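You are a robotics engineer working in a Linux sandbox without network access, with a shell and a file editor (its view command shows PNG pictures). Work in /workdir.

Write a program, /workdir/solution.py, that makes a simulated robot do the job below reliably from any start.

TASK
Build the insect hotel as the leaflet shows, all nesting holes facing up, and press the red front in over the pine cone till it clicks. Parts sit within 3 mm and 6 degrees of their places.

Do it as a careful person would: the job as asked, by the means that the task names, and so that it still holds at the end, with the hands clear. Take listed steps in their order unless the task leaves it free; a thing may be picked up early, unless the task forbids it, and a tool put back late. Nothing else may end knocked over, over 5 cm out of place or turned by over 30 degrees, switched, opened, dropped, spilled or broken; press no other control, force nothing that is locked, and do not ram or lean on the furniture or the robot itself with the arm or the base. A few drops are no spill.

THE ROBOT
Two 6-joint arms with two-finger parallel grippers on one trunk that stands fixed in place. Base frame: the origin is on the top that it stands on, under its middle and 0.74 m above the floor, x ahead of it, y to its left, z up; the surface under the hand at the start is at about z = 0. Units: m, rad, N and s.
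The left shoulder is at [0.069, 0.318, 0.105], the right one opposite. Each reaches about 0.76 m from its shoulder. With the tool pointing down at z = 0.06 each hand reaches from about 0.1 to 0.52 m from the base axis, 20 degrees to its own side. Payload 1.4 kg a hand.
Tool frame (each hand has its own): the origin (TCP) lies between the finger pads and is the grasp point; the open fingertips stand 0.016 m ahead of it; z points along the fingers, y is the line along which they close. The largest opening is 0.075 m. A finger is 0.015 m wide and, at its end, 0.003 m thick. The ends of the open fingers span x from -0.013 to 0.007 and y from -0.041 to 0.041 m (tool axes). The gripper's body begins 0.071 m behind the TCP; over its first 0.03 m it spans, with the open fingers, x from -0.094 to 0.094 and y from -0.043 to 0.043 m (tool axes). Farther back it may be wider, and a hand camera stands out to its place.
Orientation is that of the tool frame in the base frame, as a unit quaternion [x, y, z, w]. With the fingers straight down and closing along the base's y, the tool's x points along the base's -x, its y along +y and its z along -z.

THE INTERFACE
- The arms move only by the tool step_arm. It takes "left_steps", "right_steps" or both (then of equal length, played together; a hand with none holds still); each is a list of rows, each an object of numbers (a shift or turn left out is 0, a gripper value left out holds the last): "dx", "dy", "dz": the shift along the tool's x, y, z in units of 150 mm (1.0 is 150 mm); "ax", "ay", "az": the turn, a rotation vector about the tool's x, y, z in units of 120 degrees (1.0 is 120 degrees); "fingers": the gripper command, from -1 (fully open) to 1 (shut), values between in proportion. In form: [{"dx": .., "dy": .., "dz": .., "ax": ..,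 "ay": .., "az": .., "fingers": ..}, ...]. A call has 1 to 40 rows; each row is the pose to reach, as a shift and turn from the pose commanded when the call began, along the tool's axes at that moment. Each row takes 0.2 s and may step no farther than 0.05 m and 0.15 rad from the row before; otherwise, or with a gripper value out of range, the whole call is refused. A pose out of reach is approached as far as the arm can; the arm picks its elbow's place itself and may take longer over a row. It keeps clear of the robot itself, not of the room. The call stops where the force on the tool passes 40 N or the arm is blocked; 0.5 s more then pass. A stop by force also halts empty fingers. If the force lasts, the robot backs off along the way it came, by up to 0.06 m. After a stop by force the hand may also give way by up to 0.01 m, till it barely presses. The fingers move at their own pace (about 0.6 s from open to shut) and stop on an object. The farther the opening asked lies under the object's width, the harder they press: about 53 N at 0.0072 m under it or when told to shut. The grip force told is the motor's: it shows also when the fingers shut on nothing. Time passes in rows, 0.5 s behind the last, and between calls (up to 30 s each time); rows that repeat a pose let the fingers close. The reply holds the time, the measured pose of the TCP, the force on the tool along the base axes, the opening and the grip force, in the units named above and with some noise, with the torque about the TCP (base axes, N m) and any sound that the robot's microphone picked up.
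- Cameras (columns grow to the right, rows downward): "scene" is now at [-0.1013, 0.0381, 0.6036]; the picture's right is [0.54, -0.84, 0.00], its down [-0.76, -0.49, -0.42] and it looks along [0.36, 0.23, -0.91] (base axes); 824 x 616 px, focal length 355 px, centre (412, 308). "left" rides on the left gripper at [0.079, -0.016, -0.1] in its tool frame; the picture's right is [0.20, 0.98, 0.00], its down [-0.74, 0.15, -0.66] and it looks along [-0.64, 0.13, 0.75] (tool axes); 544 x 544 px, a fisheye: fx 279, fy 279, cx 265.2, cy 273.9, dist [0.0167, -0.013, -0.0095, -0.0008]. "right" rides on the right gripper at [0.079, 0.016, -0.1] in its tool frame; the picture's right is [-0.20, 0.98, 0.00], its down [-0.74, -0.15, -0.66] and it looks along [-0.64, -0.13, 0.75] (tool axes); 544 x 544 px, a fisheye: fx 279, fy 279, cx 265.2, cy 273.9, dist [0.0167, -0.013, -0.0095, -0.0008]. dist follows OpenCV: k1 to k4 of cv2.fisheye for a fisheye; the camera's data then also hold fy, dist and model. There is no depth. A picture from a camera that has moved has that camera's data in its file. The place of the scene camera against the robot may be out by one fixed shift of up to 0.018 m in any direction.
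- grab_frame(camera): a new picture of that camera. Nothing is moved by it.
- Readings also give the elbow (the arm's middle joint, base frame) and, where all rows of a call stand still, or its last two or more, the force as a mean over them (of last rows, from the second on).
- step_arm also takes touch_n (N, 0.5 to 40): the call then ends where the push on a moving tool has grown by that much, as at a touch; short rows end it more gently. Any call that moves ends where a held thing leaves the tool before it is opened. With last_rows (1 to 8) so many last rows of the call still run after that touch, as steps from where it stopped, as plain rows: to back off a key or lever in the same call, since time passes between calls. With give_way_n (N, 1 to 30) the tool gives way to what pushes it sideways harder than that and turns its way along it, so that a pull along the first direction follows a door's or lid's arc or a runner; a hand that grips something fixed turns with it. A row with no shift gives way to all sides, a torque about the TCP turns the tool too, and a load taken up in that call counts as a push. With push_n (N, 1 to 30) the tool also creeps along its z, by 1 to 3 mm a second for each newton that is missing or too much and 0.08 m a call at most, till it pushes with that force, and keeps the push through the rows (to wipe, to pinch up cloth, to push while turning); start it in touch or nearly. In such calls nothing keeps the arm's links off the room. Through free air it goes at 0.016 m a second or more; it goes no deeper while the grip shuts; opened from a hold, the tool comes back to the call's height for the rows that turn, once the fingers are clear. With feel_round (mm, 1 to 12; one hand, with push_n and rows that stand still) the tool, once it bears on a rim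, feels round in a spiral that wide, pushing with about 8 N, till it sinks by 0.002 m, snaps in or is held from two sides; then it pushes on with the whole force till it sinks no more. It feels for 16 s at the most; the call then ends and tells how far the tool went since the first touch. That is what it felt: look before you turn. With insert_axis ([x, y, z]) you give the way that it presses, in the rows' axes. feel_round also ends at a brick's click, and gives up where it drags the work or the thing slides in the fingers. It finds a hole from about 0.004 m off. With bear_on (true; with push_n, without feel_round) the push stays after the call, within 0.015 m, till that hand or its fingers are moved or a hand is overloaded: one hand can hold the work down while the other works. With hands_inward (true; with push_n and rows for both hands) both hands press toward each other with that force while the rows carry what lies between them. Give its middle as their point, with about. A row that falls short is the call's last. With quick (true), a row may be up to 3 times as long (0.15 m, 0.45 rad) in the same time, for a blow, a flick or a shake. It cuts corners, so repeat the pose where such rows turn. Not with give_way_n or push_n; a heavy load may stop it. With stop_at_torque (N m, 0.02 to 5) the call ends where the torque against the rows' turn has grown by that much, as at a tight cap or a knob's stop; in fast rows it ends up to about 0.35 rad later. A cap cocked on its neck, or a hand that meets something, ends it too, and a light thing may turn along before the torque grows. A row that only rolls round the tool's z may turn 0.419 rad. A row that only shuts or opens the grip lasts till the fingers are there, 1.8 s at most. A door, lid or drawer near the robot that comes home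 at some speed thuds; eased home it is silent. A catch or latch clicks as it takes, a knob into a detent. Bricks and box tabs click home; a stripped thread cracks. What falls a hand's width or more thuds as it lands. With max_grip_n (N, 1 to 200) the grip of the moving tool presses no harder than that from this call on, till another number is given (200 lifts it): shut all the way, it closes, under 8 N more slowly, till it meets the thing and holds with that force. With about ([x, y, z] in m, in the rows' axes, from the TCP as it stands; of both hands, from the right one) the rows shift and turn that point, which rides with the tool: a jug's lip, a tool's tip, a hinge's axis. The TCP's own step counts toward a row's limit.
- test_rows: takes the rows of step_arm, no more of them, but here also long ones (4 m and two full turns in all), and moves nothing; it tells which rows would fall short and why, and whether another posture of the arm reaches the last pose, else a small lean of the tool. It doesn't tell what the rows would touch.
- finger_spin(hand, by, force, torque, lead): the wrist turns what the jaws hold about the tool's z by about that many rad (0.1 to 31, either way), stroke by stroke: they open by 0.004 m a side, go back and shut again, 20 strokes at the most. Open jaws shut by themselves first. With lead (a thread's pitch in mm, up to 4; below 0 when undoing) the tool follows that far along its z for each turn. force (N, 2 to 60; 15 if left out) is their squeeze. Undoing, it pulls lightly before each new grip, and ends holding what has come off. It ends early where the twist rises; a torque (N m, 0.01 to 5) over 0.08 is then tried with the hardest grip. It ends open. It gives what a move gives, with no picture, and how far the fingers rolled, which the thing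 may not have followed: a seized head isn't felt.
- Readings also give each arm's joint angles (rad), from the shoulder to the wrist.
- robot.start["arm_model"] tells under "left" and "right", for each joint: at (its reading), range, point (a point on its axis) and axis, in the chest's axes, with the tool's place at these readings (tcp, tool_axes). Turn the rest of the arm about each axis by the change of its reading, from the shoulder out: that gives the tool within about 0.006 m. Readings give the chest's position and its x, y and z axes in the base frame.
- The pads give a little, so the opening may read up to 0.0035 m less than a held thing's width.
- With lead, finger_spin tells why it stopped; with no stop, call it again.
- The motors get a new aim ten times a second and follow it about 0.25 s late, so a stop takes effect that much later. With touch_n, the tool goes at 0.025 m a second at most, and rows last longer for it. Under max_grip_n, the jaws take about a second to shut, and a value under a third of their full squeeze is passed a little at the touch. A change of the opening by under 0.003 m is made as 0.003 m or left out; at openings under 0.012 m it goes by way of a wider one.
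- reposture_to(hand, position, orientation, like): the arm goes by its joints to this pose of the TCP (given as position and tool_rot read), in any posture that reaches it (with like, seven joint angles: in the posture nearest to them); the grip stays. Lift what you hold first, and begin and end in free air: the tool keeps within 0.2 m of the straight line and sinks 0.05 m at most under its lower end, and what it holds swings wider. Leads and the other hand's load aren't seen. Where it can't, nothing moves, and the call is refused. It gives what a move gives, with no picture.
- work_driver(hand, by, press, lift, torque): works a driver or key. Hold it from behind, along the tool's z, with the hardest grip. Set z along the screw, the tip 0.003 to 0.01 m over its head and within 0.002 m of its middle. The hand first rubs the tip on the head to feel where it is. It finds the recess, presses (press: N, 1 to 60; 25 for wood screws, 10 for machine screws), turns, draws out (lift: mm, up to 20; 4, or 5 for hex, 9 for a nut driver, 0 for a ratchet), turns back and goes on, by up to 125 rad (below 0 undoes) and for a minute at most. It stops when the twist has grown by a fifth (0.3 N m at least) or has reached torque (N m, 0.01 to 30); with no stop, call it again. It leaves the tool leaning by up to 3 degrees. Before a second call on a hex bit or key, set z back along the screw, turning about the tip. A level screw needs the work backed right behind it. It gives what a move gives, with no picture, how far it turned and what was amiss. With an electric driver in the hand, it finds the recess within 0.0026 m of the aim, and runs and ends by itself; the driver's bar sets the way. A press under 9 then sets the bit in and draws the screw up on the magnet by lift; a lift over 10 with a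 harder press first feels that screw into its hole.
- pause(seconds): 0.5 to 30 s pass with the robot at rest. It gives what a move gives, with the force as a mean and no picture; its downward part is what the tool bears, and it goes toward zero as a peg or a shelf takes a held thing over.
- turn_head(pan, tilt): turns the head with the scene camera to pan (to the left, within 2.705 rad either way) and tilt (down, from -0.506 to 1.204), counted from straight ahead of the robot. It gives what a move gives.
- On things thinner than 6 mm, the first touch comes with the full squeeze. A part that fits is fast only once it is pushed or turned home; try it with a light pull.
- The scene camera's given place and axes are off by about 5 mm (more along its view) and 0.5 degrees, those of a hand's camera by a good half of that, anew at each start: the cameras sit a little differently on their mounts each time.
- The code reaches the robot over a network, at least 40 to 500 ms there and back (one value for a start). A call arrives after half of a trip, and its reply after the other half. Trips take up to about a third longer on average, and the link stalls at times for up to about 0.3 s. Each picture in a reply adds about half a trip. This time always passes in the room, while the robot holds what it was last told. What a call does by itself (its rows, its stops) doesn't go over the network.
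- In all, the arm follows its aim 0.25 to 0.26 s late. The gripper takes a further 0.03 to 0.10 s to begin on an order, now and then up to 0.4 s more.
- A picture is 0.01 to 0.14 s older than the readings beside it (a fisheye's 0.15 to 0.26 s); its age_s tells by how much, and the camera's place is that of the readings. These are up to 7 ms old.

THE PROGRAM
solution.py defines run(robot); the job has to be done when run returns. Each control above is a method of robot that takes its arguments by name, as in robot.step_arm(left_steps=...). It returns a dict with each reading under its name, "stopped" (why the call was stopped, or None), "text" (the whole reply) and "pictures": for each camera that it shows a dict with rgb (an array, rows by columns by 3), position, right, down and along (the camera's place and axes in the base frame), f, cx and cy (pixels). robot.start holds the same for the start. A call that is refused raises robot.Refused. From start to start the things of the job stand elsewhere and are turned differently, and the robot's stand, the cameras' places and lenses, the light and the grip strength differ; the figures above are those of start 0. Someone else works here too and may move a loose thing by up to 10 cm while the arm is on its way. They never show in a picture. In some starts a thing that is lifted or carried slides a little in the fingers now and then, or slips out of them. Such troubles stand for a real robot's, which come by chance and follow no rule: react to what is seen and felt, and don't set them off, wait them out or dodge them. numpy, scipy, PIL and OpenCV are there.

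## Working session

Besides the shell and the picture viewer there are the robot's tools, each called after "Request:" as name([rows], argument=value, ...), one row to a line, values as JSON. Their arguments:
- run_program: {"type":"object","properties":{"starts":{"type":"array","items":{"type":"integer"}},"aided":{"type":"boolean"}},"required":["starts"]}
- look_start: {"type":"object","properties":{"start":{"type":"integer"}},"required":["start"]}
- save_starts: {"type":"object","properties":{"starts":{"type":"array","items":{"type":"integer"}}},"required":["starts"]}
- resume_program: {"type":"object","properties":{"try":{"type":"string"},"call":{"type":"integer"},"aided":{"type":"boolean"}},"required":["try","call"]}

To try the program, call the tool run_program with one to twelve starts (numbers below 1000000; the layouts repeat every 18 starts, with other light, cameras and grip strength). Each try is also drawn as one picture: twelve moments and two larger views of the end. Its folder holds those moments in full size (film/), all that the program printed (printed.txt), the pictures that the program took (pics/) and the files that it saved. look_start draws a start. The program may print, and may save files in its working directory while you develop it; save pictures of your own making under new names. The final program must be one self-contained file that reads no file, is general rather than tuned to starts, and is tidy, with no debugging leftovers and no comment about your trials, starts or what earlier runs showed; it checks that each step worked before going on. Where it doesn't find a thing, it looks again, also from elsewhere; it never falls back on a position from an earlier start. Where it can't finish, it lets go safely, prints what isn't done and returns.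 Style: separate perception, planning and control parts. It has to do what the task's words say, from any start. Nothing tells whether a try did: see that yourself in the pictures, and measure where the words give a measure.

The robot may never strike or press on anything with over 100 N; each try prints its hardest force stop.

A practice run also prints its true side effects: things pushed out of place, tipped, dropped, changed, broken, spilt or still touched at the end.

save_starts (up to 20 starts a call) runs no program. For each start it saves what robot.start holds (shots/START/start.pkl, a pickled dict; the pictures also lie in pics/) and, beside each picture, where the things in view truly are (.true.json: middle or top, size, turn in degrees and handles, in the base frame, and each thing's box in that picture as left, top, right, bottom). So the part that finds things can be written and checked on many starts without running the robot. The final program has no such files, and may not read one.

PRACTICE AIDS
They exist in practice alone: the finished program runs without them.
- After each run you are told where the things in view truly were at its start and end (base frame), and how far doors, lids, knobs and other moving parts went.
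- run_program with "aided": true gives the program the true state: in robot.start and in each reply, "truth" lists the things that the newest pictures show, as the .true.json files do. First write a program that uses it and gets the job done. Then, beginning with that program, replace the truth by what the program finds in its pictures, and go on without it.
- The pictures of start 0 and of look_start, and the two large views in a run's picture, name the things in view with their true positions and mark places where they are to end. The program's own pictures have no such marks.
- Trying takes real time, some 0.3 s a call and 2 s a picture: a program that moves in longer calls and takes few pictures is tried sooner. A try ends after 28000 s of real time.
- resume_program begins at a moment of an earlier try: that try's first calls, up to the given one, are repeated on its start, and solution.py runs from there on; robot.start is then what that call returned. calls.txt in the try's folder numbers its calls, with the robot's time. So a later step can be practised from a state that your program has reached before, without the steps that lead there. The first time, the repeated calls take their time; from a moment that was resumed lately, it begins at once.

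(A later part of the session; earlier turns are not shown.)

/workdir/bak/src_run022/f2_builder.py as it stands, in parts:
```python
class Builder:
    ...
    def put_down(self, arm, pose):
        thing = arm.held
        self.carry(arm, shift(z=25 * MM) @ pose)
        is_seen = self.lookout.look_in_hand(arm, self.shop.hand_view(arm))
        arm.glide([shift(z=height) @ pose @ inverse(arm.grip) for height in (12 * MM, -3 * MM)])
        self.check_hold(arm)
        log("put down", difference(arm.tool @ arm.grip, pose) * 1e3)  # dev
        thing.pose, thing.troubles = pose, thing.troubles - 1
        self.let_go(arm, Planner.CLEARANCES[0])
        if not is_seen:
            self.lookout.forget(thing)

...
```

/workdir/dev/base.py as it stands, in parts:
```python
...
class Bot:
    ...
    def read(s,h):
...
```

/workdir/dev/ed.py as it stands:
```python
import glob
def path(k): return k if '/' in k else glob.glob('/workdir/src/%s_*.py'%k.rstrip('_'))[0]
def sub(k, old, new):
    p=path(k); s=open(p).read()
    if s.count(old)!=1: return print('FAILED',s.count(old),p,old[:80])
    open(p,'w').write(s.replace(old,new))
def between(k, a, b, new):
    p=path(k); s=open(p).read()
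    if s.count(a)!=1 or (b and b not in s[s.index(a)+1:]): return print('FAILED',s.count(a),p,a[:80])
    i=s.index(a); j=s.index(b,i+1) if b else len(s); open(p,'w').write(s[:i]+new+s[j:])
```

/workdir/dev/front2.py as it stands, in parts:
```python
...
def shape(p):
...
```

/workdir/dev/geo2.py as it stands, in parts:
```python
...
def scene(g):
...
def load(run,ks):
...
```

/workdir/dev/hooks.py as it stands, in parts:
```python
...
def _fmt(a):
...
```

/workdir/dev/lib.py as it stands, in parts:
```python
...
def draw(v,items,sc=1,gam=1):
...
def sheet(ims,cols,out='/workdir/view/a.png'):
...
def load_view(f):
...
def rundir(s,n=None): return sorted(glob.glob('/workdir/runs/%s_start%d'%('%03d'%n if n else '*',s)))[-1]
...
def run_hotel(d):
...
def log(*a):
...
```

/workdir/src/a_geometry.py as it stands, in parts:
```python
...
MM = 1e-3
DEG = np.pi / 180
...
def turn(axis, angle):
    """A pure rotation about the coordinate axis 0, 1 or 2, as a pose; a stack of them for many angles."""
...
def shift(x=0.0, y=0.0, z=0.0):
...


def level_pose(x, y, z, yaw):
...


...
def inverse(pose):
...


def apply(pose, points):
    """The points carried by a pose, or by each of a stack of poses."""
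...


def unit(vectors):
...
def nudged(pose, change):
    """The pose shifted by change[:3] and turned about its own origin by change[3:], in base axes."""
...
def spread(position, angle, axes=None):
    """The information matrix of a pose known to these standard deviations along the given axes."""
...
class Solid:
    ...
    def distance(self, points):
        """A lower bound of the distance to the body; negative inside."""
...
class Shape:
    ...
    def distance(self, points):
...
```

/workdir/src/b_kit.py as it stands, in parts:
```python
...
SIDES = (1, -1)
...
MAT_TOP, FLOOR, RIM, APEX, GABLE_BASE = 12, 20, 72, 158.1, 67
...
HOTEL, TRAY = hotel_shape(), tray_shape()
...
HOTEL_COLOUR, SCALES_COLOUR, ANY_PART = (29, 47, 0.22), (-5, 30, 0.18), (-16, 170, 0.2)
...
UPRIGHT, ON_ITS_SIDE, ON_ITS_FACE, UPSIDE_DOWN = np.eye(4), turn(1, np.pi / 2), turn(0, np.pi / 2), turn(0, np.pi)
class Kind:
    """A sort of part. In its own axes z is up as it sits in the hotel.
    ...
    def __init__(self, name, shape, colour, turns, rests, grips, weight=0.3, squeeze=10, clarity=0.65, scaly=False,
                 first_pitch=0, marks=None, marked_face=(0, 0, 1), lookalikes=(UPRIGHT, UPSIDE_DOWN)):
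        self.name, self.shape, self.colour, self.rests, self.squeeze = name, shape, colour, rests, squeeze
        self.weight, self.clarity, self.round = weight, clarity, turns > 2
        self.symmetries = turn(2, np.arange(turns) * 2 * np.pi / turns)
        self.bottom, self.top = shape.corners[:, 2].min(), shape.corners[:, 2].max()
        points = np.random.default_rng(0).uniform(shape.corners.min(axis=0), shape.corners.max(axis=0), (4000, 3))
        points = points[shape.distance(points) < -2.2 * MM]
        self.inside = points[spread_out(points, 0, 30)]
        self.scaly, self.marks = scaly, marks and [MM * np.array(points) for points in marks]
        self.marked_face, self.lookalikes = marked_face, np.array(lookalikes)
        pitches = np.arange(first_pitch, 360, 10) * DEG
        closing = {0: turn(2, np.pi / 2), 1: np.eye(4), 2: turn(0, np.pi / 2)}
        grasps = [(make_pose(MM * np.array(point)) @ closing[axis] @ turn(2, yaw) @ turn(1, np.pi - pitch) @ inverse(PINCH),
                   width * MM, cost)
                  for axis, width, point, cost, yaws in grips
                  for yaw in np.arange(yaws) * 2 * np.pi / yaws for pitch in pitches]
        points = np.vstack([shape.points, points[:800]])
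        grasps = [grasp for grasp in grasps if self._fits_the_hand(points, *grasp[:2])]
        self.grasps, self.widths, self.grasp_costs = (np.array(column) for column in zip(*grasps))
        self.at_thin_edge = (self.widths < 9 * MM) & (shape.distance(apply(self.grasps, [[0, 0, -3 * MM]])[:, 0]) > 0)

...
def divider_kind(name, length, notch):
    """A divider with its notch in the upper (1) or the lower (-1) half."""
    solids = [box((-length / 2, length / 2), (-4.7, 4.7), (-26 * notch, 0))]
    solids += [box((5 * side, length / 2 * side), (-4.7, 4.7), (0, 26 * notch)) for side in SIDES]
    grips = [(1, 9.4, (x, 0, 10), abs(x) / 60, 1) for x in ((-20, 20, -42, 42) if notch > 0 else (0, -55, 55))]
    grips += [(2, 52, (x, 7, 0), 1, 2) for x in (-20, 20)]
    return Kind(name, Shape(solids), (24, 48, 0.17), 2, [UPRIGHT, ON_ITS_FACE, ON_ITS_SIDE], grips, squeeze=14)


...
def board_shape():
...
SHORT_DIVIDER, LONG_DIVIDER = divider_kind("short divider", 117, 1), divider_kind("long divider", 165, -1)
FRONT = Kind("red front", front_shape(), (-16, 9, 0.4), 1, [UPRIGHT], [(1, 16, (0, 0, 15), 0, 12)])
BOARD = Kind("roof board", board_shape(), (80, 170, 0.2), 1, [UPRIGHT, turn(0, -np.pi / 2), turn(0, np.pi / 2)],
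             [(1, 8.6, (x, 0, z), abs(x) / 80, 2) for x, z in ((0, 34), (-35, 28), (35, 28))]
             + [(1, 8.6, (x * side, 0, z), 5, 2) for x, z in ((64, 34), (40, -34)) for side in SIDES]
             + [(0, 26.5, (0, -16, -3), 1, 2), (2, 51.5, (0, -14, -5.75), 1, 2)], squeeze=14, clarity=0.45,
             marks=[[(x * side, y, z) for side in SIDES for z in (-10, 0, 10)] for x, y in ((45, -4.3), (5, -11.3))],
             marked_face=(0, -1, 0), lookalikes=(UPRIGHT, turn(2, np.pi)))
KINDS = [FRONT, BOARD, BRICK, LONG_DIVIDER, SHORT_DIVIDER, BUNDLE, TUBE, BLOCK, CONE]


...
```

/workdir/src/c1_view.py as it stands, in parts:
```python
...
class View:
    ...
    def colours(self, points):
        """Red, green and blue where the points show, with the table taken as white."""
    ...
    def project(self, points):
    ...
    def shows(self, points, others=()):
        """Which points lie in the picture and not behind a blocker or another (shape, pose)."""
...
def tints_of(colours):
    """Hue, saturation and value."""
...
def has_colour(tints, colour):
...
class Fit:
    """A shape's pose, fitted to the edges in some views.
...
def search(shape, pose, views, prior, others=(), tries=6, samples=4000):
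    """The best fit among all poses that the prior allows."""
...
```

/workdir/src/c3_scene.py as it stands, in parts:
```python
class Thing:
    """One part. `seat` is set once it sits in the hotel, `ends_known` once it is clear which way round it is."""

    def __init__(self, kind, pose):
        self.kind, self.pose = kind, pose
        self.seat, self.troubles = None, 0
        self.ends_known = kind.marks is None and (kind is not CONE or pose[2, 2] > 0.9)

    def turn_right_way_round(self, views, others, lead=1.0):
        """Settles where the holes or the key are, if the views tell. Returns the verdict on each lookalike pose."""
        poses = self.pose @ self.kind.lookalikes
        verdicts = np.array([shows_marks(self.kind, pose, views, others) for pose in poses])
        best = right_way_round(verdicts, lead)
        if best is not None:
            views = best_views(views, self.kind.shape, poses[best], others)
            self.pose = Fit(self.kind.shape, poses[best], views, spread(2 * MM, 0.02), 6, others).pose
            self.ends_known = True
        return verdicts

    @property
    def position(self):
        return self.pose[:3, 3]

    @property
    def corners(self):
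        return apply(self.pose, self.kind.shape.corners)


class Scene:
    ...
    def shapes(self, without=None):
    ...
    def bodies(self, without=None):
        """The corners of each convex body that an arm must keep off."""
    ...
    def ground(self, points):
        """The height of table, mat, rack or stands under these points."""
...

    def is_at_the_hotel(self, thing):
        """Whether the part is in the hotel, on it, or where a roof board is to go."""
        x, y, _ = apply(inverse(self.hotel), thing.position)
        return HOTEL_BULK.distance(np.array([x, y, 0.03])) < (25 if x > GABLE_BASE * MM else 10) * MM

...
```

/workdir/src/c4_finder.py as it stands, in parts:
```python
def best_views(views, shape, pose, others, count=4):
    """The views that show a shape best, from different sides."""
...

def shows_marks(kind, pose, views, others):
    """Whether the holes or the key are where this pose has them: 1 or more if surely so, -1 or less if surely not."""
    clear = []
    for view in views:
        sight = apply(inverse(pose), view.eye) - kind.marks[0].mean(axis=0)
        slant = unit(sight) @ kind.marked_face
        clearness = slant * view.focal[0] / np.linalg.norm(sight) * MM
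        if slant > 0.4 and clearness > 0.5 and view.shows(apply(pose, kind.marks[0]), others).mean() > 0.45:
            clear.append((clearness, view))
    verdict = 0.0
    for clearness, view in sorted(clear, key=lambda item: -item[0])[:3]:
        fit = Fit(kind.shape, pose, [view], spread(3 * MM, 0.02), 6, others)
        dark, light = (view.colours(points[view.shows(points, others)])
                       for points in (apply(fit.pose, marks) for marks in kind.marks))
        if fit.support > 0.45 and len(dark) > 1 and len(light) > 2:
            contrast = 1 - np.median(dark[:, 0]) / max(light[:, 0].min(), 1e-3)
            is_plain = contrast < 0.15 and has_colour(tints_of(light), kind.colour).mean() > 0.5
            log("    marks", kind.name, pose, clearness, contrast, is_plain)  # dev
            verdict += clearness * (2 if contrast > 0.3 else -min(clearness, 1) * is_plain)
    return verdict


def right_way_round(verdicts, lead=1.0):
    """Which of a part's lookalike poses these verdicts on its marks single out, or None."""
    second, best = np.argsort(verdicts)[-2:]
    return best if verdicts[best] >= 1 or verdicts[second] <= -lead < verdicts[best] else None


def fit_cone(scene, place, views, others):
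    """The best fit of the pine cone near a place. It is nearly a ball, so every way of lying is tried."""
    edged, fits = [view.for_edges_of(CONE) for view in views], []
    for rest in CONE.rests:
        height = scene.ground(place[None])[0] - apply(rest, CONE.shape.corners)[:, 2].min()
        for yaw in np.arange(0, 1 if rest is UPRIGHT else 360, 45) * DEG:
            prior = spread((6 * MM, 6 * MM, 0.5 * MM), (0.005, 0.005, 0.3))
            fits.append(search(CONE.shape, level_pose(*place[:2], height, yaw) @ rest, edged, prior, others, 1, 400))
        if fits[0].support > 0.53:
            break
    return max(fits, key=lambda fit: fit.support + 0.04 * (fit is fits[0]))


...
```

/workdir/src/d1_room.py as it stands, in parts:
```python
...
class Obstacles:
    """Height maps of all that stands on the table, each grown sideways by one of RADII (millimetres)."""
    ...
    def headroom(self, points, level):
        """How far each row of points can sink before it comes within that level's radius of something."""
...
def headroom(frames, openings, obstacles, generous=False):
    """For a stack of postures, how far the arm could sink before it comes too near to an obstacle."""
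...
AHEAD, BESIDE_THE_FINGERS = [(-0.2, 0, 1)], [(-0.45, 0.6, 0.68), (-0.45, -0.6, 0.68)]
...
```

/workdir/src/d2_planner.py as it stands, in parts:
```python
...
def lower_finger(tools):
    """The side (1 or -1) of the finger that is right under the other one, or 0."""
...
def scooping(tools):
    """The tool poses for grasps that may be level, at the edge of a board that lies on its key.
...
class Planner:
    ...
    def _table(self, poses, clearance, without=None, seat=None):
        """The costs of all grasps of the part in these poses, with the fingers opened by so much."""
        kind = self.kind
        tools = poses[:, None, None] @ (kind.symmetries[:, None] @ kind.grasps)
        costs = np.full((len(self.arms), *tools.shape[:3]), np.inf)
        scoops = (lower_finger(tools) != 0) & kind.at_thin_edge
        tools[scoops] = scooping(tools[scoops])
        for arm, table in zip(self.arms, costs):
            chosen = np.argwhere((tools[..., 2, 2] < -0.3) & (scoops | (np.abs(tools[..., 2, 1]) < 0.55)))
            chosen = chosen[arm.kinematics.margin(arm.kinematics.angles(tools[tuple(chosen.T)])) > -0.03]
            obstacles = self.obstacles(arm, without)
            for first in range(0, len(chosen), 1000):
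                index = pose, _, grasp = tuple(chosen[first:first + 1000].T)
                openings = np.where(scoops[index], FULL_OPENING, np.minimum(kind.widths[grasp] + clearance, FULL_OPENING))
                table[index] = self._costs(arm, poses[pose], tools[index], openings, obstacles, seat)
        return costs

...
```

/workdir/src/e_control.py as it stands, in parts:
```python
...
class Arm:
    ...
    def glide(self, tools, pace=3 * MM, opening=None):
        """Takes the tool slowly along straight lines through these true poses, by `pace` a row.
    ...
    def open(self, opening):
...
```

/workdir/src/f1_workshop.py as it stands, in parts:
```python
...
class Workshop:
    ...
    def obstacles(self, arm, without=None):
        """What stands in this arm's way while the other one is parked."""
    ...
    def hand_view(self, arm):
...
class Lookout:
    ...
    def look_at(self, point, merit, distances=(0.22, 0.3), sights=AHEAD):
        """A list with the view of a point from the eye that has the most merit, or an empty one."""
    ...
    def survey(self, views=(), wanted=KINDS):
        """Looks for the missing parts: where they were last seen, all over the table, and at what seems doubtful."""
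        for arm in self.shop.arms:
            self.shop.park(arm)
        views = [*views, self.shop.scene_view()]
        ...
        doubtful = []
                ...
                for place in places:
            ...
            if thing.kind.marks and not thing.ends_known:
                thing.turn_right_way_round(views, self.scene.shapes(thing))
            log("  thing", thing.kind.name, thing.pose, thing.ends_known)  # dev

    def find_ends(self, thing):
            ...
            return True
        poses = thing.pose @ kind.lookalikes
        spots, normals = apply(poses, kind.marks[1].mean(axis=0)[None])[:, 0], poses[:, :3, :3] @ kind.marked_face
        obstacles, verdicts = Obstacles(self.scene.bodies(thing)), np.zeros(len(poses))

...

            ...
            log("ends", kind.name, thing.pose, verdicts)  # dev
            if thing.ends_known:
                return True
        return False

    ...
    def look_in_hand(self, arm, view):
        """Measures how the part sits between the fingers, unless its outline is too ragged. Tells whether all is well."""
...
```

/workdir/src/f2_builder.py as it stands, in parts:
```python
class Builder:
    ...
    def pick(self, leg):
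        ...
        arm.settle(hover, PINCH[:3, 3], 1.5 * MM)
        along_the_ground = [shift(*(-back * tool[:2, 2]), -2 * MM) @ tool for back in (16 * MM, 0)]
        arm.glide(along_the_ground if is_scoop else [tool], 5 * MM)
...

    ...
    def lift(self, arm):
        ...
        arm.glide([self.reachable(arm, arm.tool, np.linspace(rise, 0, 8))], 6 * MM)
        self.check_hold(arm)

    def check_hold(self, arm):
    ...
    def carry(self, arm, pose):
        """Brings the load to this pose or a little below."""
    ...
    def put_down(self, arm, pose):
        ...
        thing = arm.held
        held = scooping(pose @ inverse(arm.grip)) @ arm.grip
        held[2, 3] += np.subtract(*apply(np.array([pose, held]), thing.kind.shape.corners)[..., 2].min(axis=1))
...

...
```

```bash
cd /workdir
sed -n '/^class EdgeMatches/,$p' src/c1_view.py; grep -a " LEG " runs/024_start58/log.txt | grep -E "^ (553|580|534) " | cut -c1-190; grep -n "UPSIDE_DOWN\b.*=\|ON_ITS_FACE\b.*=" src/*.py | head -3; cat dev/t3.py dev/det.py dev/detall.sh
```

```text
class EdgeMatches:
    """The edges that a picture shows near the outline of a shape."""

    FAINTEST = 2.0

    def __init__(self, view, shape, pose, reach, others=()):
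        self.view = view
        self.chosen, points, self.pixels, self.normals = view.outline(shape, pose, others)
        self.local = shape.points[self.chosen]
        sight = apply(inverse(pose), view.eye) - self.local
        crease = np.sum(sight * shape.first[self.chosen], axis=1) * np.sum(sight * shape.second[self.chosen], axis=1) > 0
        self.worth = np.where(shape.on_hole[self.chosen], 0.05, np.where(crease, 0.35, 1.0))
        if not len(points):
            return
        strength = view.edge_strength(self.pixels, self.normals, reach + 1)
        before, here, after = strength[:, :-2], strength[:, 1:-1], strength[:, 2:]
        peak = (here >= before) & (here > after) & (here > self.FAINTEST)
        fraction = 0.5 * (after - before) / np.maximum(2 * here - before - after, 1e-6)
        self.offsets = np.arange(-reach, reach + 1) + np.where(peak, fraction, 0.0)
        self.salience = peak * here ** 2 / (here ** 2 + 25.0) * np.sqrt(here / strength.max(axis=1, keepdims=True).clip(1e-6))
        moved = view.project(points[:, None] + 0.1 * MM * np.eye(3)) - self.pixels[:, None]
        self.pull = np.sum(moved * self.normals[:, None], axis=2) / (0.1 * MM)

    def residuals(self, pose, tolerance):
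        """For each sample the way to its likeliest edge (pixels), that edge's weight, and the Jacobian."""
        points = apply(pose, self.local)
        moved = np.sum((self.view.project(points) - self.pixels) * self.normals, axis=1)
        gaps = self.offsets - moved[:, None]
        weights = self.salience / (1 + (gaps / tolerance) ** 2) ** 2
        best = np.arange(len(gaps)), weights.argmax(axis=1)
        return gaps[best], weights[best], np.hstack([self.pull, np.cross(points - pose[:3, 3], self.pull)])


class Fit:
    """A shape's pose, fitted to the edges in some views.

    `prior` is the information that ties it to `expected`. `support` is the share of the outline
    that the pictures confirm, `count` the number of samples in view, `information` what they tell.
    """

    NOISE = 0.8

    def __init__(self, shape, pose, views, prior, reach=6, others=(), expected=None):
        expected = pose if expected is None else expected
        self.pose, self.support, self.count, self.information = pose, 0.0, 0, np.zeros((6, 6))
        for reach in [step for step in (24, 12, 6, 3) if step <= reach] + [2]:
            matches = [EdgeMatches(view, shape, self.pose, reach, others) for view in views]
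            matches = [match for match in matches if len(match.chosen)]
            if not matches:
                self.support, self.count = 0.0, 0
                return
            for tolerance in reach * np.array([0.8, 0.6, 0.45, 0.45]):
                gaps, weights, jacobian = self._stack(matches, tolerance)
                weighted = jacobian.T * weights / (self.NOISE * max(1.0, reach / 3)) ** 2
                self.information = weighted @ jacobian
                pull = weighted @ gaps - prior @ difference(self.pose, expected)
                self.pose = nudged(self.pose, np.linalg.solve(self.information + prior, pull))
        weights = self._stack(matches, 1.8)[1]
        self.support, self.count = np.average(weights, weights=np.concatenate([m.worth for m in matches])), len(weights)

    def _stack(self, matches, tolerance):
        return [np.concatenate(column) for column in zip(*(m.residuals(self.pose, tolerance) for m in matches))]


def edge_score(view, shape, poses, blur, others=()):
    """How well the picture's edges run along the shape's outline, for a stack of similar poses."""
    chosen, _, _, normals = view.outline(shape, poses[0], others)
    stride = 1 + len(chosen) // 150
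    chosen, normals = chosen[::stride], normals[::stride]
    if len(chosen) < 8:
        return np.zeros(len(poses))
    points = shape.points[chosen] @ poses[:, :3, :3].transpose(0, 2, 1) + poses[:, None, :3, 3]
    doubled = np.stack([normals[:, 0] ** 2 - normals[:, 1] ** 2, 2 * normals[:, 0] * normals[:, 1]], axis=1)
    return np.sum(sample(view.edge_map(blur), view.project(points)) * doubled, axis=2).mean(axis=1)


def search(shape, pose, views, prior, others=(), tries=6, samples=4000):
    """The best fit among all poses that the prior allows."""
    changes = np.random.default_rng(0).multivariate_normal(np.zeros(6), np.linalg.inv(prior), samples)
    changes[0] = 0
    poses = nudged(pose, changes)
    scores = sum(edge_score(view, shape, poses, 4.0, others) for view in views)
    fits = [Fit(shape, start, views, prior, 12, others, pose) for start in poses[np.argsort(-scores)[:tries]]]
    return max(fits, key=lambda fit: fit.support)
 534 1837 LEG roof board left <86.5 490.6 11.3 yaw180.0 lean0.0,90.0 LYING> grasp <16.1 519.8 11.3 yaw-60.0 lean60.0,30.0 LYING> to <297.1 609.7 11.3 yaw-150.0 lean-30.0,60.0 LYING>
 553 1884 LEG roof board left <297.1 609.7 11.3 yaw-150.0 lean-30.0,60.0 LYING> grasp <272.0 639.5 11.3 yaw-100.0 lean80.0,-10.0 LYING> to <147.1 610.4 39.5 yaw-30.0 lean0.0,0.0>
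 580 1952 LEG roof board left <313.5 605.1 12.2 yaw-146.1 lean-33.9,56.1 LYING> grasp <286.5 634.6 12.1 yaw-106.1 lean73.9,-16.1 LYING> to <87.1 610.6 39.5 yaw180.0 lean0.0,0.0>
src/b_kit.py:88:UPRIGHT, ON_ITS_SIDE, ON_ITS_FACE, UPSIDE_DOWN = np.eye(4), turn(1, np.pi / 2), turn(0, np.pi / 2), turn(0, np.pi)
src/b_kit.py:151:    return Kind(name, Shape(solids), (24, 48, 0.17), 2, [UPRIGHT, ON_ITS_FACE, ON_ITS_SIDE], grips, squeeze=14)
src/f1_workshop.py:285:            return fit.pose @ (UPSIDE_DOWN if holes <= -1 else UPRIGHT)
exec(open('/workdir/dev/lib.py').read())
rng=np.random.default_rng(int(sys.argv[1])); rest=BOARD.rests[int(sys.argv[2])]
for s in (2,4,0,6):
  shop=fake_shop(s); sc=shop.scene
  sc.things=[]
  for seat in SEATS[:17]:
    th=Thing(seat.kind,sc.hotel@seat.pose); th.seat=seat; sc.things.append(th)
  P=Planner(sc,shop.arms,shop.obstacles,BOARD); st=P._stations(); st=st[abs(st[:,2,1]-rest[2,1])<.1]
  for n in range(3):
    th=Thing(BOARD,nudged(st[rng.integers(len(st))],[0,0,0,0,0,rng.uniform(-.2,.2)])); sc.things.append(th); t=time.time(); o=_fmt(th.pose)
    for k in range(6):
        leg=P.toward(SEATS[17+n%2],[th])
        if leg is None: o+=' NONE'; break
        o+=' %s%s'%(leg.arm.hand[0],((leg.grasp@PINCH)[:3,3]*1e3).round().astype(int))
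        if leg.station is None: break
        th.pose=leg.station; o+='>%d'%round(th.pose[2,1])
        if th.pose[2,2]>.9: break
    print(s,o,'%.0fs'%((time.time()-t)/(k+1)),flush=True); sc.things.remove(th)
exec(open('/workdir/dev/lib.py').read())
for s in map(int,sys.argv[1:]):
    H,V=load_run(survey_dir(s)); repose(H,V); t=time.process_time(); sc=Scene(H); F=Finder(sc,V); ts=[]
    for k in KINDS: F.find(k); ts.append(round(time.process_time()-t))
    for th in sc.things: th.ends_known or th.turn_right_way_round(V,sc.shapes(th))
    print('   ends unknown',[(th.kind.name,round(th.pose[2,2])) for th in sc.things if not th.ends_known or th.pose[2,2]<-.5 or th.kind is BOARD and th.pose[0,0]<0])
    T=all_truth(s,V,H); print('== start',s,ts,'missing',[(k.name,sc.missing(k)) for k in KINDS if sc.missing(k)]); errs=[]
    for th in sc.things:
        c=[t for t in T if t['kind'] is th.kind]; p=apply(th.pose,(th.kind.shape.corners.min(0)+th.kind.shape.corners.max(0))/2)
        b=min(c,key=lambda t:np.linalg.norm(t['p']-p),default=None)
        if b is None or (np.linalg.norm(b['p']-p)>.04 and len(c)<sum(x.kind is th.kind for x in SEATS)):
            if th.kind not in (FRONT,BOARD): print('   no truth',th.kind.name,_fmt(th.pose))
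            continue
        e=(p-b['p'])*1e3; tilt=np.degrees(np.arccos(abs(th.pose[2,2]))); errs.append(np.linalg.norm(e))
        if np.linalg.norm(e)>3.5 or abs(tilt-min(b['tilt'],180-b['tilt']))>5: print('   BAD',th.kind.name,_fmt(th.pose),e,'tilt',b['tilt'],b['centre'])
    print('   median err',np.median(errs)); pickle.dump([(th.kind.name,th.pose) for th in sc.things],open('/workdir/dev/scene%d.pkl'%s,'wb'))
cd /workdir
(V=1 python dev/det.py 0 1 2 3 4 5 6 7 8 > /tmp/a.txt & V=1 python dev/det.py 9 10 11 12 13 14 15 16 17 > /tmp/b.txt; wait); cat /tmp/a.txt /tmp/b.txt | grep -v 'examined\|marks\|median'
```

```bash
cd /workdir; cat > /tmp/e.py <<'E'
exec(open('/workdir/dev/ed.py').read())
between('b','BOARD = Kind("roof board"','KINDS = [','''BOARD = Kind("roof board", board_shape(), (80, 170, 0.2), 1,
             [UPRIGHT, UPSIDE_DOWN, ON_ITS_FACE, ON_ITS_SIDE, inverse(ON_ITS_FACE), inverse(ON_ITS_SIDE)],
             [(1, 8.6, (x, 0, z), abs(x) / 80, 2) for x, z in ((0, 34), (-35, 28), (35, 28))]
             + [(1, 8.6, (x * side, 0, z), 4, 2) for x, z in ((65, 0), (35, -32)) for side in SIDES]
             + [(0, 26.5, (0, -16, -3), 1, 2), (2, 51.5, (0, -14, -5.75), 1, 2)], squeeze=14, clarity=0.45,
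             marks=[[(45 * side, -4.3, z) for side in SIDES for z in (-10, 0, 10)], [(x, -7, -27.5) for x in (-6, -2, 2, 6)]],
             marked_face=(0, -1, 0), lookalikes=(UPRIGHT, turn(2, np.pi), turn(1, np.pi), UPSIDE_DOWN))
''')
sub('b','''(shape.distance(apply(self.grasps, [[0, 0, -3 * MM]])[:, 0]) > 0)''','''(shape.distance(apply(self.grasps, behind_the_pads)) > 0).all(axis=1)''')
sub('b','''        self.at_thin_edge =''','''        behind_the_pads = [(20 * MM * side, 0, -5 * MM) for side in SIDES]
        self.at_thin_edge =''')
sub('b','''    grips += [(2, 52, (x, 7, 0), 1, 2) for x in (-20, 20)]''','''    grips += [(2, 52, (x * side, 7, 0), x / 20, 2) for x in (20, length / 2 - 14) for side in SIDES]''')
sub('d2','''        scoops = (lower_finger(tools) != 0) & kind.at_thin_edge
''','''        scoops = (lower_finger(tools) != 0) & kind.at_thin_edge & (without is not None)
''')
between('f2','''        held = scooping(pose @ inverse(arm.grip))''','''        self.check_hold(arm)
        log("put down"''','''        self.carry(arm, shift(z=25 * MM) @ pose)
        is_seen = self.lookout.look_in_hand(arm, self.shop.hand_view(arm))
        for height in MM * np.array([12, -4, -8, -12]):
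            arm.glide([shift(z=height) @ pose @ inverse(arm.grip)])
            if height < 0 and (arm.tool @ arm.grip)[2, 3] > pose[2, 3] + height + 2.5 * MM:
                break
''')
sub('f2','''-2 * MM) @ tool for back''','''-5 * MM) @ tool for back''')
E
python /tmp/e.py; grep -n -A3 "def between" dev/ed.py; grep -n -A14 "def put_down" src/f2_builder.py; grep -n "KINDS = " src/b_kit.py
cat > dev/flip.py <<'E'
# verdicts on the boards' lookalikes in the survey views
exec(open('/workdir/dev/lib.py').read())
import re
def P(t):
    m=re.match(r'<(\S+) (\S+) (\S+) yaw(\S+) lean(\S+),(\S+?)( \w+)?>',t); x,y,z,yaw,a,b=map(float,m.groups()[:6])
    return nudged(level_pose(x*MM,y*MM,z*MM,yaw*DEG),[0,0,0,-b*DEG,a*DEG,0])
def views(d,lo,hi):
    V=[]
    for f in sorted(glob.glob(d+'/views/*.pkl')):
        c=pickle.load(open(f,'rb'))['call']
        if c>hi: break
        if c>=lo: V.append(load_view(f))
    return V
if __name__=='__main__':
  for d in sorted(glob.glob('/workdir/runs/%s_start*'%sys.argv[1])):
    L=[l for l in open(d+'/log.txt') if 'thing roof board' in l][:2]; V=views(d,0,int(L[0].split()[0])); H=run_hotel(d)
    D=[l for l in open(d+'/log.txt') if 'thing long div' in l][0]
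    B=[P(re.search('<.*>',l)[0]) for l in L]; o=[]
    for i in (0,1):
        others=[(HOTEL,H),(BOARD.shape,B[1-i]),(LONG_DIVIDER.shape,P(re.search('<.*>',D)[0]))]
        b=B[i] if B[i][0,0]>0 else B[i]@turn(2,np.pi)
        o.append((np.array([shows_marks(BOARD,p,V,others) for p in b@BOARD.lookalikes]).round(1),L[i].split()[-1]))
    print(d[-11:],*o[0],*o[1])
E
python dev/flip.py '02[24]'
```

```text
7:def between(k, a, b, new):
8-    p=path(k); s=open(p).read()
9-    if s.count(a)!=1 or (b and b not in s[s.index(a)+1:]): return print('FAILED',s.count(a),p,a[:80])
10-    i=s.index(a); j=s.index(b,i+1) if b else len(s); open(p,'w').write(s[:i]+new+s[j:])
137:    def put_down(self, arm, pose):
138-        """Lowers the load toward this pose until the ground holds it back, and lets it go."""
139-        thing = arm.held
140-        self.carry(arm, shift(z=25 * MM) @ pose)
141-        is_seen = self.lookout.look_in_hand(arm, self.shop.hand_view(arm))
142-        for height in MM * np.array([12, -4, -8, -12]):
143-            arm.glide([shift(z=height) @ pose @ inverse(arm.grip)])
144-            if height < 0 and (arm.tool @ arm.grip)[2, 3] > pose[2, 3] + height + 2.5 * MM:
145-                break
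146-        self.check_hold(arm)
147-        log("put down", difference(arm.tool @ arm.grip, pose) * 1e3)  # dev
148-        thing.pose, thing.troubles = pose, thing.troubles - 1
149-        self.let_go(arm, Planner.CLEARANCES[0])
150-        if not is_seen or thing.kind is CONE:
151-            self.lookout.forget(thing)
199:KINDS = [FRONT, BOARD, BRICK, LONG_DIVIDER, SHORT_DIVIDER, BUNDLE, TUBE, BLOCK, CONE]
022_start37 [0. 0. 0. 0.] False [ 0.   0.   0.  -1.1] False
022_start38 [0. 0. 0. 0.] False [0. 0. 0. 0.] False
022_start40 [ 0.   0.   0.  -0.6] False [0. 0. 0. 0.] False
022_start44 [ 0.   0.   0.  -0.4] True [0. 0. 0. 0.] False
022_start50 [ 0.  -0.8  1.8 -1.5] True [0. 0. 0. 0.] False
022_start51 [ 0.  -0.3  0.  -0.6] False [0. 0. 0. 0.] False
022_start52 [0. 0. 0. 0.] False [ 0.   0.   0.  -1.1] True
022_start65 [ 0.  -0.7  0.  -0.7] False [0. 0. 0. 0.] False
022_start66 [ 1.   0.   0.  -1.2] False [0. 0. 0. 0.] False
022_start71 [ 1.1  0.  -0.3  0. ] True [ 0.  -0.3 -1.4 -0.8] False
024_start54 [0. 0. 0. 0.] False [ 0.   0.   0.  -0.3] False
024_start55 [0. 0. 0. 0.] False [ 0.   0.   1.7 -0.3] False
024_start56 [ 0.  -0.3  0.  -0.9] False [0. 0. 0. 0.] False
024_start57 [ 0.  -0.4  0.  -0.9] True [0. 0. 0. 0.] False
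024_start58 [ 0.   0.   0.  -0.7] False [0. 0. 0. 0.] False
024_start59 [ 0.  -0.3  0.  -0.5] False [ 0.  -0.3  0.  -0.3] False
024_start60 [ 1.1  0.   1.1 -0.3] True [0. 0. 0. 0.] False
024_start61 [ 0.  -1.2  0.  -1.6] True [ 1.3  0.  -0.4 -0.4] True
024_start62 [ 0.  -0.3  0.  -0.5] False [0. 0. 0. 0.] False
024_start64 [ 0.  -0.3  0.  -0.3] False [ 0.   0.   0.  -0.7] False
```

```bash
cd /workdir; grep -n "^ANY_PART\|HOTEL_COLOUR.*=" src/*.py | head -3; grep -n -A14 "def shows(" src/c1_view.py; cat > /tmp/e.py <<'E'
exec(open('/workdir/dev/ed.py').read())
sub('b','''marks=[[(45 * side, -4.3, z) for side in SIDES for z in (-10, 0, 10)], [(x, -7, -27.5) for x in (-6, -2, 2, 6)]],''',
'''marks=[[(x, -4.3, 27) for x in (-6, -2, 2, 6)], [(5 * side, -11.3, z) for side in SIDES for z in (-10, 0, 10)]],''')
sub('c4','''    clear = []
    for view in views:
        sight =''','''    clear, spots = [], apply(pose, kind.marks[0] + MM * np.array(kind.marked_face))
    for view in views:
        sight =''')
sub('c4','''view.shows(apply(pose, kind.marks[0]), others).mean() > 0.45''','''view.shows(spots, [*others, (kind.shape, pose)]).mean() > 0.45''')
sub('c4','''has_colour(tints_of(light), kind.colour)''','''has_colour(tints_of(light), ANY_PART)''')
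E
python /tmp/e.py
cat >> dev/flip.py <<'E'
    L=open(d+'/log.txt').read().split('\n'); last=0
    for l in L:
        if ' ends roof board' in l and 'LYING' not in l and int(l.split()[0])>last+12:
            last=c=int(l.split()[0]); b=P(re.search('<.*>',l)[0]); V=views(d,c,c)
            print('      ',c,_fmt(b),l.split('>')[-1],np.array([shows_marks(BOARD,p,V,[(HOTEL,H)]) for p in b@BOARD.lookalikes]).round(1))
E
python dev/flip.py '022'; python dev/flip.py 024 | grep -A7 "start5[48]"
```

```text
src/b_kit.py:84:HOTEL_COLOUR, SCALES_COLOUR, ANY_PART = (29, 47, 0.22), (-5, 30, 0.18), (-16, 170, 0.2)
src/c3_scene.py:123:    wooden = has_colour(view.tints(places[:, None] + inside), HOTEL_COLOUR).mean(axis=1)
74:    def shows(self, points, others=()):
75-        """Which points lie in the picture and not behind a blocker or another (shape, pose)."""
76-        shown = self.contains(self.project(points))
77-        for shape, pose, grown in [*self.blockers, *((shape, pose, 0.7 * MM) for shape, pose in others)]:
78-            back = inverse(pose)
79-            eye = apply(back, self.eye)
80-            local = apply(back, points)
81-            near = shown & (np.linalg.norm(np.cross(eye, unit(local - eye)), axis=1) < shape.radius + grown)
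82-            if near.any():
83-                shown[near] = ~shape.hides(local[near], eye, grown)
84-        return shown
85-
86-    def outline(self, shape, pose, others=()):
87-        """The shape's visible edge samples: indices, points, pixels and normals in the picture."""
88-        chosen = shape.visible(apply(inverse(pose), self.eye))
022_start37 [1.1 0.  0.  0. ] False [ 0.  -0.6  0.  -0.7] False
       535 <410.6 -139.3 51.6 yaw0.6 lean-0.3,-2.4>  [2.38 0.00] [ 2.7  0.  -1.   0. ]
       572 <412.6 -79.1 49.1 yaw0.2 lean0.2,-11.3>  [0.00 0.00] [0. 0. 0. 0.]
022_start38 [0. 0. 0. 0.] False [-0.8 -0.3  0.   0. ] False
       426 <414.0 -268.6 49.7 yaw-0.1 lean-0.4,0.8>  [0.00 -1.04] [ 0.  -1.2  0.  -0.8]
022_start40 [ 0.  -1.3  0.   0. ] False [0. 0. 0. 0.] False
       458 <390.8 -161.5 50.4 yaw-0.2 lean0.0,1.2>  [0.00 -1.24] [ 0.  -1.4  0.   0. ]
022_start44 [-0.5 -1.   0.   0. ] True [1.2 0.  0.  0. ] False
022_start50 [-1.2 -1.8  0.  -0.6] True [0. 0. 0. 0.] False
       622 <410.2 -324.4 51.4 yaw0.2 lean-0.2,0.3>  [0.00 0.00] [0. 0. 0. 0.]
022_start51 [ 0.  -1.1  0.  -0.3] False [0. 0. 0. 0.] False
       572 <400.1 -331.9 50.1 yaw-0.4 lean-0.6,-2.6>  [2.12 0.00] [ 2.3  0.  -0.8  0. ]
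022_start52 [0. 0. 0. 0.] False [ 0.  -1.2  0.   0. ] True
       496 <404.7 -385.3 50.9 yaw0.3 lean-0.4,1.0>  [0.00 -1.18] [ 0.  -1.4  0.  -1. ]
022_start65 [ 0.  -1.1  0.   0. ] False [0. 0. 0. 0.] False
       618 <393.8 -245.2 52.4 yaw-0.1 lean0.1,-1.1>  [2.32 0.00] [ 2.7  0.  -1.   0. ]
       752 <-18.6 -198.3 37.5 yaw25.3 lean0.2,0.0>  [1.40 0.00] [1.7 0.  0.  0. ]
022_start66 [ 0.  -1.3  0.   0. ] False [0. 0. 0. 0.] False
       540 <405.8 -177.3 50.6 yaw0.1 lean-0.3,1.6>  [0.00 -1.22] [ 0.  -1.4  0.   0. ]
022_start71 [1.4 0.  0.  0. ] True [-1.9 -0.6  0.   0. ] False
       422 <407.7 -266.3 50.0 yaw0.0 lean-0.1,0.5>  [0.00 -1.23] [ 0.  -1.4  0.   0. ]
024_start54 [0. 0. 0. 0.] False [-0.6 -0.6  0.   0. ] False
       107 <360.5 -12.0 50.5 yaw0.2 lean0.0,-0.4>  [0.00 0.00] [0. 0. 0. 0.]
       477 <247.8 -40.2 51.7 yaw59.2 lean0.6,-0.6>  [2.11 0.00] [-1.2  0.   1.9  0. ]
       498 <243.2 -37.6 51.9 yaw58.7 lean0.7,-0.7>  [2.12 0.00] [-1.2  0.   1.9  0. ]
       521 <238.5 -34.9 52.0 yaw57.5 lean0.5,-0.8>  [2.13 0.00] [-1.2  0.   1.9  0. ]
       544 <235.1 -33.0 51.8 yaw57.2 lean0.7,-0.7>  [2.13 0.00] [-1.2  0.   1.9  0. ]
       567 <231.5 -31.2 51.9 yaw57.1 lean0.7,-0.6>  [2.15 0.00] [-1.2  0.   1.9  0. ]
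       590 <228.3 -28.9 51.9 yaw56.3 lean0.8,-0.8>  [2.14 0.00] [-1.2  0.   1.9  0. ]
--
024_start58 [ 0. -1.  0.  0.] False [0. 0. 0. 0.] False
       199 <388.2 -235.6 52.1 yaw0.1 lean-0.5,-1.7>  [2.40 0.00] [ 2.7  0.  -1.   0. ]
       228 <390.5 -138.3 51.6 yaw-0.6 lean0.0,-1.2>  [2.22 0.00] [2.6 0.  0.  0. ]
       617 <89.1 606.6 38.8 yaw179.1 lean-0.1,-0.2>  [0.00 -1.11] [ 0.  -1.3  0.   0. ]
       635 <88.6 600.1 38.0 yaw178.4 lean-0.1,0.2>  [0.00 -1.12] [ 0.  -1.3  0.   0. ]
       654 <88.2 592.7 39.8 yaw178.3 lean0.1,-1.7>  [0.00 -1.12] [ 0.  -1.3  0.   0. ]
       672 <87.1 590.8 38.2 yaw177.3 lean0.1,-0.1>  [0.00 -1.13] [ 0.  -1.3  0.   0. ]
       691 <86.1 586.7 38.2 yaw176.4 lean-0.8,1.2>  [0.00 -1.13] [ 0.  -1.4  0.   0. ]
```

```bash
cd /workdir; cat > /tmp/e.py <<'E'
exec(open('/workdir/dev/ed.py').read())
between('c4','''def shows_marks(''','''    verdict = 0.0''','''def shows_marks(kind, pose, views, others):
    """Whether the holes or the key are where this pose has them: 1 or more if surely so, -1 or less if surely not."""
    clear, spots = [], [apply(pose, marks + MM * np.array(kind.marked_face)) for marks in kind.marks]
    for view in views:
        sight = apply(inverse(pose), view.eye) - kind.marks[0].mean(axis=0)
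        slant = unit(sight) @ kind.marked_face
        clearness = slant * view.focal[0] / np.linalg.norm(sight) * MM
        if slant > 0.4 and clearness > 0.5:
            if min(view.shows(points, [*others, (kind.shape, pose)]).mean() for points in spots) > 0.45:
                clear.append((clearness, view))
''')
between('c3','''    def turn_right_way_round(''','''    @property
    def position''','''    def turn_right_way_round(self, views, scene, lead=1.0):
        """Takes on the likeliest of the poses that differ only in where the holes or the key are. Returns the verdicts."""
        poses, others = self.pose @ self.kind.lookalikes, scene.shapes(self)
        verdicts = np.array([-1.0 if pose[2, 2] < -0.9 and scene.is_in_a_stand(pose)
                             else shows_marks(self.kind, pose, views, others) for pose in poses])
        second, best = np.sort(verdicts)[-2:]
        self.pose, self.ends_known = poses[verdicts.argmax()], best >= max(1, second + 0.5) or second <= -lead < best
        if self.ends_known:
            views = best_views(views, self.kind.shape, self.pose, others)
            self.pose = Fit(self.kind.shape, self.pose, views, spread(2 * MM, 0.02), 6, others).pose
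        return poses[verdicts > -1]

''')
sub('c3','''Returns the verdicts."""''','''

        Returns those that the views don't rule out.
        """''')
sub('c3','''the key are. 
''','''the key are.
''')
sub('c3','''    def is_at_the_hotel(''','''    def is_in_a_stand(self, pose):
        beside = apply(pose, MM * np.array([(42 * end, 9 * side, -30 * pose[2, 2]) for end in SIDES for side in SIDES]))
        return np.mean(self.ground(beside) > (MAT_TOP + 9) * MM) >= 0.5

    def is_at_the_hotel(''')
between('c4','def right_way_round(','def fit_cone(','')
sub('f1','''thing.turn_right_way_round(views, self.scene.shapes(thing))''','''thing.turn_right_way_round(views, self.scene)''')
between('f1','''        poses = thing.pose @ kind.lookalikes
''','''            if thing.ends_known:
                return True''','''        obstacles, poses = Obstacles(self.scene.bodies(thing)), thing.pose @ kind.lookalikes

        def frontal(eyes):
            spots, normals = apply(poses, kind.marks[1].mean(axis=0)[None])[:, 0], poses[:, :3, :3] @ kind.marked_face
            sights = unit(eyes[:, None] - spots)
            lines = spots[:, None] + sights[:, :, None] * np.arange(0.01, 0.15, 0.004)[:, None]
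            slants = (np.sum(sights * normals, axis=2) * (obstacles.headroom(lines, 1) > 0)).max(axis=1, initial=0)
            clearness = slants * 0.5 / np.linalg.norm(eyes - thing.position, axis=1)
            return slants + clearness - 0.5 * sum(np.linalg.norm(eyes - view.eye, axis=1) < 0.05 for view in views)

        for lead in [1.0] * (len(poses) + 1) + [0.3]:
            views += self.look_at(thing.position, frontal, (0.18, 0.32), AHEAD + BESIDE_THE_FINGERS)
            poses = thing.turn_right_way_round(views, self.scene, lead)
            log("ends", kind.name, thing.pose, len(poses))  # dev
''')
E
python /tmp/e.py; sed -i 's/turn_right_way_round(V,sc.shapes(th))/turn_right_way_round(V,sc)/' dev/det.py;  python dev/flip.py '0[12][029]' | grep start;
```

```text
Traceback (most recent call last):
  File "/workdir/dev/flip.py", line 16, in <module>
    L=[l for l in open(d+'/log.txt') if 'thing roof board' in l][:2]; V=views(d,0,int(L[0].split()[0])); H=run_hotel(d)
                                                                                      ~^^^
IndexError: list index out of range
```

```bash
cd /workdir; python dev/flip.py '02[02]' | grep start; python dev/flip.py '019' | grep start; grep -n -A16 "def turn_right_way_round" src/c3_scene.py
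```

```text
020_start36 [-0.5 -1.2  0.   0. ] False [1.1 0.  0.  0. ] False
020_start39 [ 0.  -0.8  0.   0. ] False [0. 0. 0. 0.] False
020_start41 [ 0.  -1.5  0.   0. ] True [0. 0. 0. 0.] False
020_start42 [ 0. -1.  0.  0.] True [ 0.  -0.6  0.   0. ] False
020_start43 [ 0.  -1.4  0.   0. ] False [1.2 0.  0.  0. ] False
020_start45 [0. 0. 0. 0.] False [ 0.  -0.8  0.   0. ] False
020_start46 [0. 0. 0. 0.] False [-0.6 -1.   0.   0. ] True
020_start47 [ 1.8  0.  -0.6  0. ] True [ 0.  -0.5  0.   0. ] False
020_start48 [ 0. -1.  0.  0.] False [0. 0. 0. 0.] False
020_start49 [ 0.  -1.3  0.  -0.7] True [0. 0. 0. 0.] False
022_start37 [1.1 0.  0.  0. ] False [ 0.  -0.6  0.  -0.7] False
022_start38 [0. 0. 0. 0.] False [-0.8 -0.5  0.   0. ] False
022_start40 [ 0.  -1.3  0.   0. ] False [0. 0. 0. 0.] False
022_start44 [-0.5 -1.   0.   0. ] True [1.2 0.  0.  0. ] False
022_start50 [-1.2 -1.8  0.  -0.6] True [0. 0. 0. 0.] False
022_start51 [ 0.  -1.1  0.  -0.3] False [0. 0. 0. 0.] False
022_start52 [0. 0. 0. 0.] False [ 0.  -1.5  0.   0. ] True
022_start65 [ 0.  -1.4  0.   0. ] False [0. 0. 0. 0.] False
022_start66 [ 0.  -1.3  0.   0. ] False [0. 0. 0. 0.] False
022_start71 [1.4 0.  0.  0. ] True [-1.9 -0.6  0.   0. ] False
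019_start19 [1.2 0.  0.  0. ] False [ 0.  -0.6  0.   0. ] False
019_start20 [ 0.  -0.4  0.  -0.3] False [0. 0. 0. 0.] False
019_start22 [ 0. -1.  0.  0.] False [0. 0. 0. 0.] False
019_start25 [-0.7 -1.5  0.   0. ] True [1.6 0.  0.  0. ] True
019_start31 [-0.7 -0.6  0.   0. ] False [0. 0. 0. 0.] False
019_start32 [-0.6 -0.8  0.   0. ] True [1.1 0.  0.  0. ] False
019_start33 [0. 0. 0. 0.] False [ 0.  -1.2  0.   0. ] True
019_start34 [ 0.  -0.5  0.   0. ] False [0. 0. 0. 0.] False
019_start53 [1.4 0.  0.  0. ] True [-0.6 -0.9  0.   0. ] False
11:    def turn_right_way_round(self, views, scene, lead=1.0):
12-        """Takes on the likeliest of the poses that differ only in where the holes or the key are.
13-
14-        Returns those that the views don't rule out.
15-        """
16-        poses, others = self.pose @ self.kind.lookalikes, scene.shapes(self)
17-        verdicts = np.array([-1.0 if pose[2, 2] < -0.9 and scene.is_in_a_stand(pose)
18-                             else shows_marks(self.kind, pose, views, others) for pose in poses])
19-        second, best = np.sort(verdicts)[-2:]
20-        self.pose, self.ends_known = poses[verdicts.argmax()], best >= max(1, second + 0.5) or second <= -lead < best
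21-        if self.ends_known:
22-            views = best_views(views, self.kind.shape, self.pose, others)
23-            self.pose = Fit(self.kind.shape, self.pose, views, spread(2 * MM, 0.02), 6, others).pose
24-        return poses[verdicts > -1]
25-
26-    @property
27-    def position(self):
```

```bash
cd /workdir; cat > /tmp/t.py <<'E'
__name__='x'
exec(open('/workdir/dev/flip.py').read())
ims=[]; VERB[0]=1
for r,s,i in((22,71,1),(22,50,0),(19,25,0)):
    d=rundir(s,r)
    L=[l for l in open(d+'/log.txt') if 'thing roof board' in l][:2]; V=views(d,0,int(L[0].split()[0])); H=run_hotel(d)
    B=[P(re.search('<.*>',l)[0]) for l in L]; others=[(HOTEL,H),(BOARD.shape,B[1-i])]; b=B[i] if B[i][0,0]>0 else B[i]@turn(2,np.pi)
    for v in V:
        if shows_marks(BOARD,b,[v],others)<0:
            f=Fit(BOARD.shape,b,[v],spread(3*MM,.02),6,others); im=draw(v,[(BOARD.shape,f.pose,others)],3)
            for m in BOARD.marks:
                print(v.colours(apply(f.pose,m))[:,0])
                for u in v.project(apply(f.pose,m)): cv2.circle(im,tuple((u*3+1).astype(int)),2,(0,0,255),-1)
            u=(v.project(b[None,:3,3])[0]*3).astype(int); ims.append(im[max(0,u[1]-170):u[1]+170,max(0,u[0]-170):u[0]+170])
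sheet(ims[:4],4)
E
python /tmp/t.py | cut -c1-120
```

```text
    marks roof board <411.6 -265.7 50.3 yaw0.6 lean-0.1,-0.3> 0.8 0.0882 True
[0.08 0.08 0.08 0.07]
[0.09 0.14 0.32 0.12 0.19 0.37]
    marks roof board <411.6 -265.7 50.3 yaw0.6 lean-0.1,-0.3> 1.28 -0.154 True
[0.08 0.09 0.08 0.08]
[0.07 0.15 0.33 0.11 0.17 0.37]
    marks roof board <409.6 -259.5 50.4 yaw0.3 lean-0.1,-0.1> 1.25 -1.21 True
[0.21 0.21 0.21 0.21]
[0.09 0.37 0.78 0.2  0.41 0.86]
    marks roof board <400.9 -53.8 51.3 yaw-0.2 lean0.0,-0.4> 0.816 0.129 True
[0.14 0.13 0.13 0.12]
[0.15 0.28 0.46 0.18 0.27 0.51]
```

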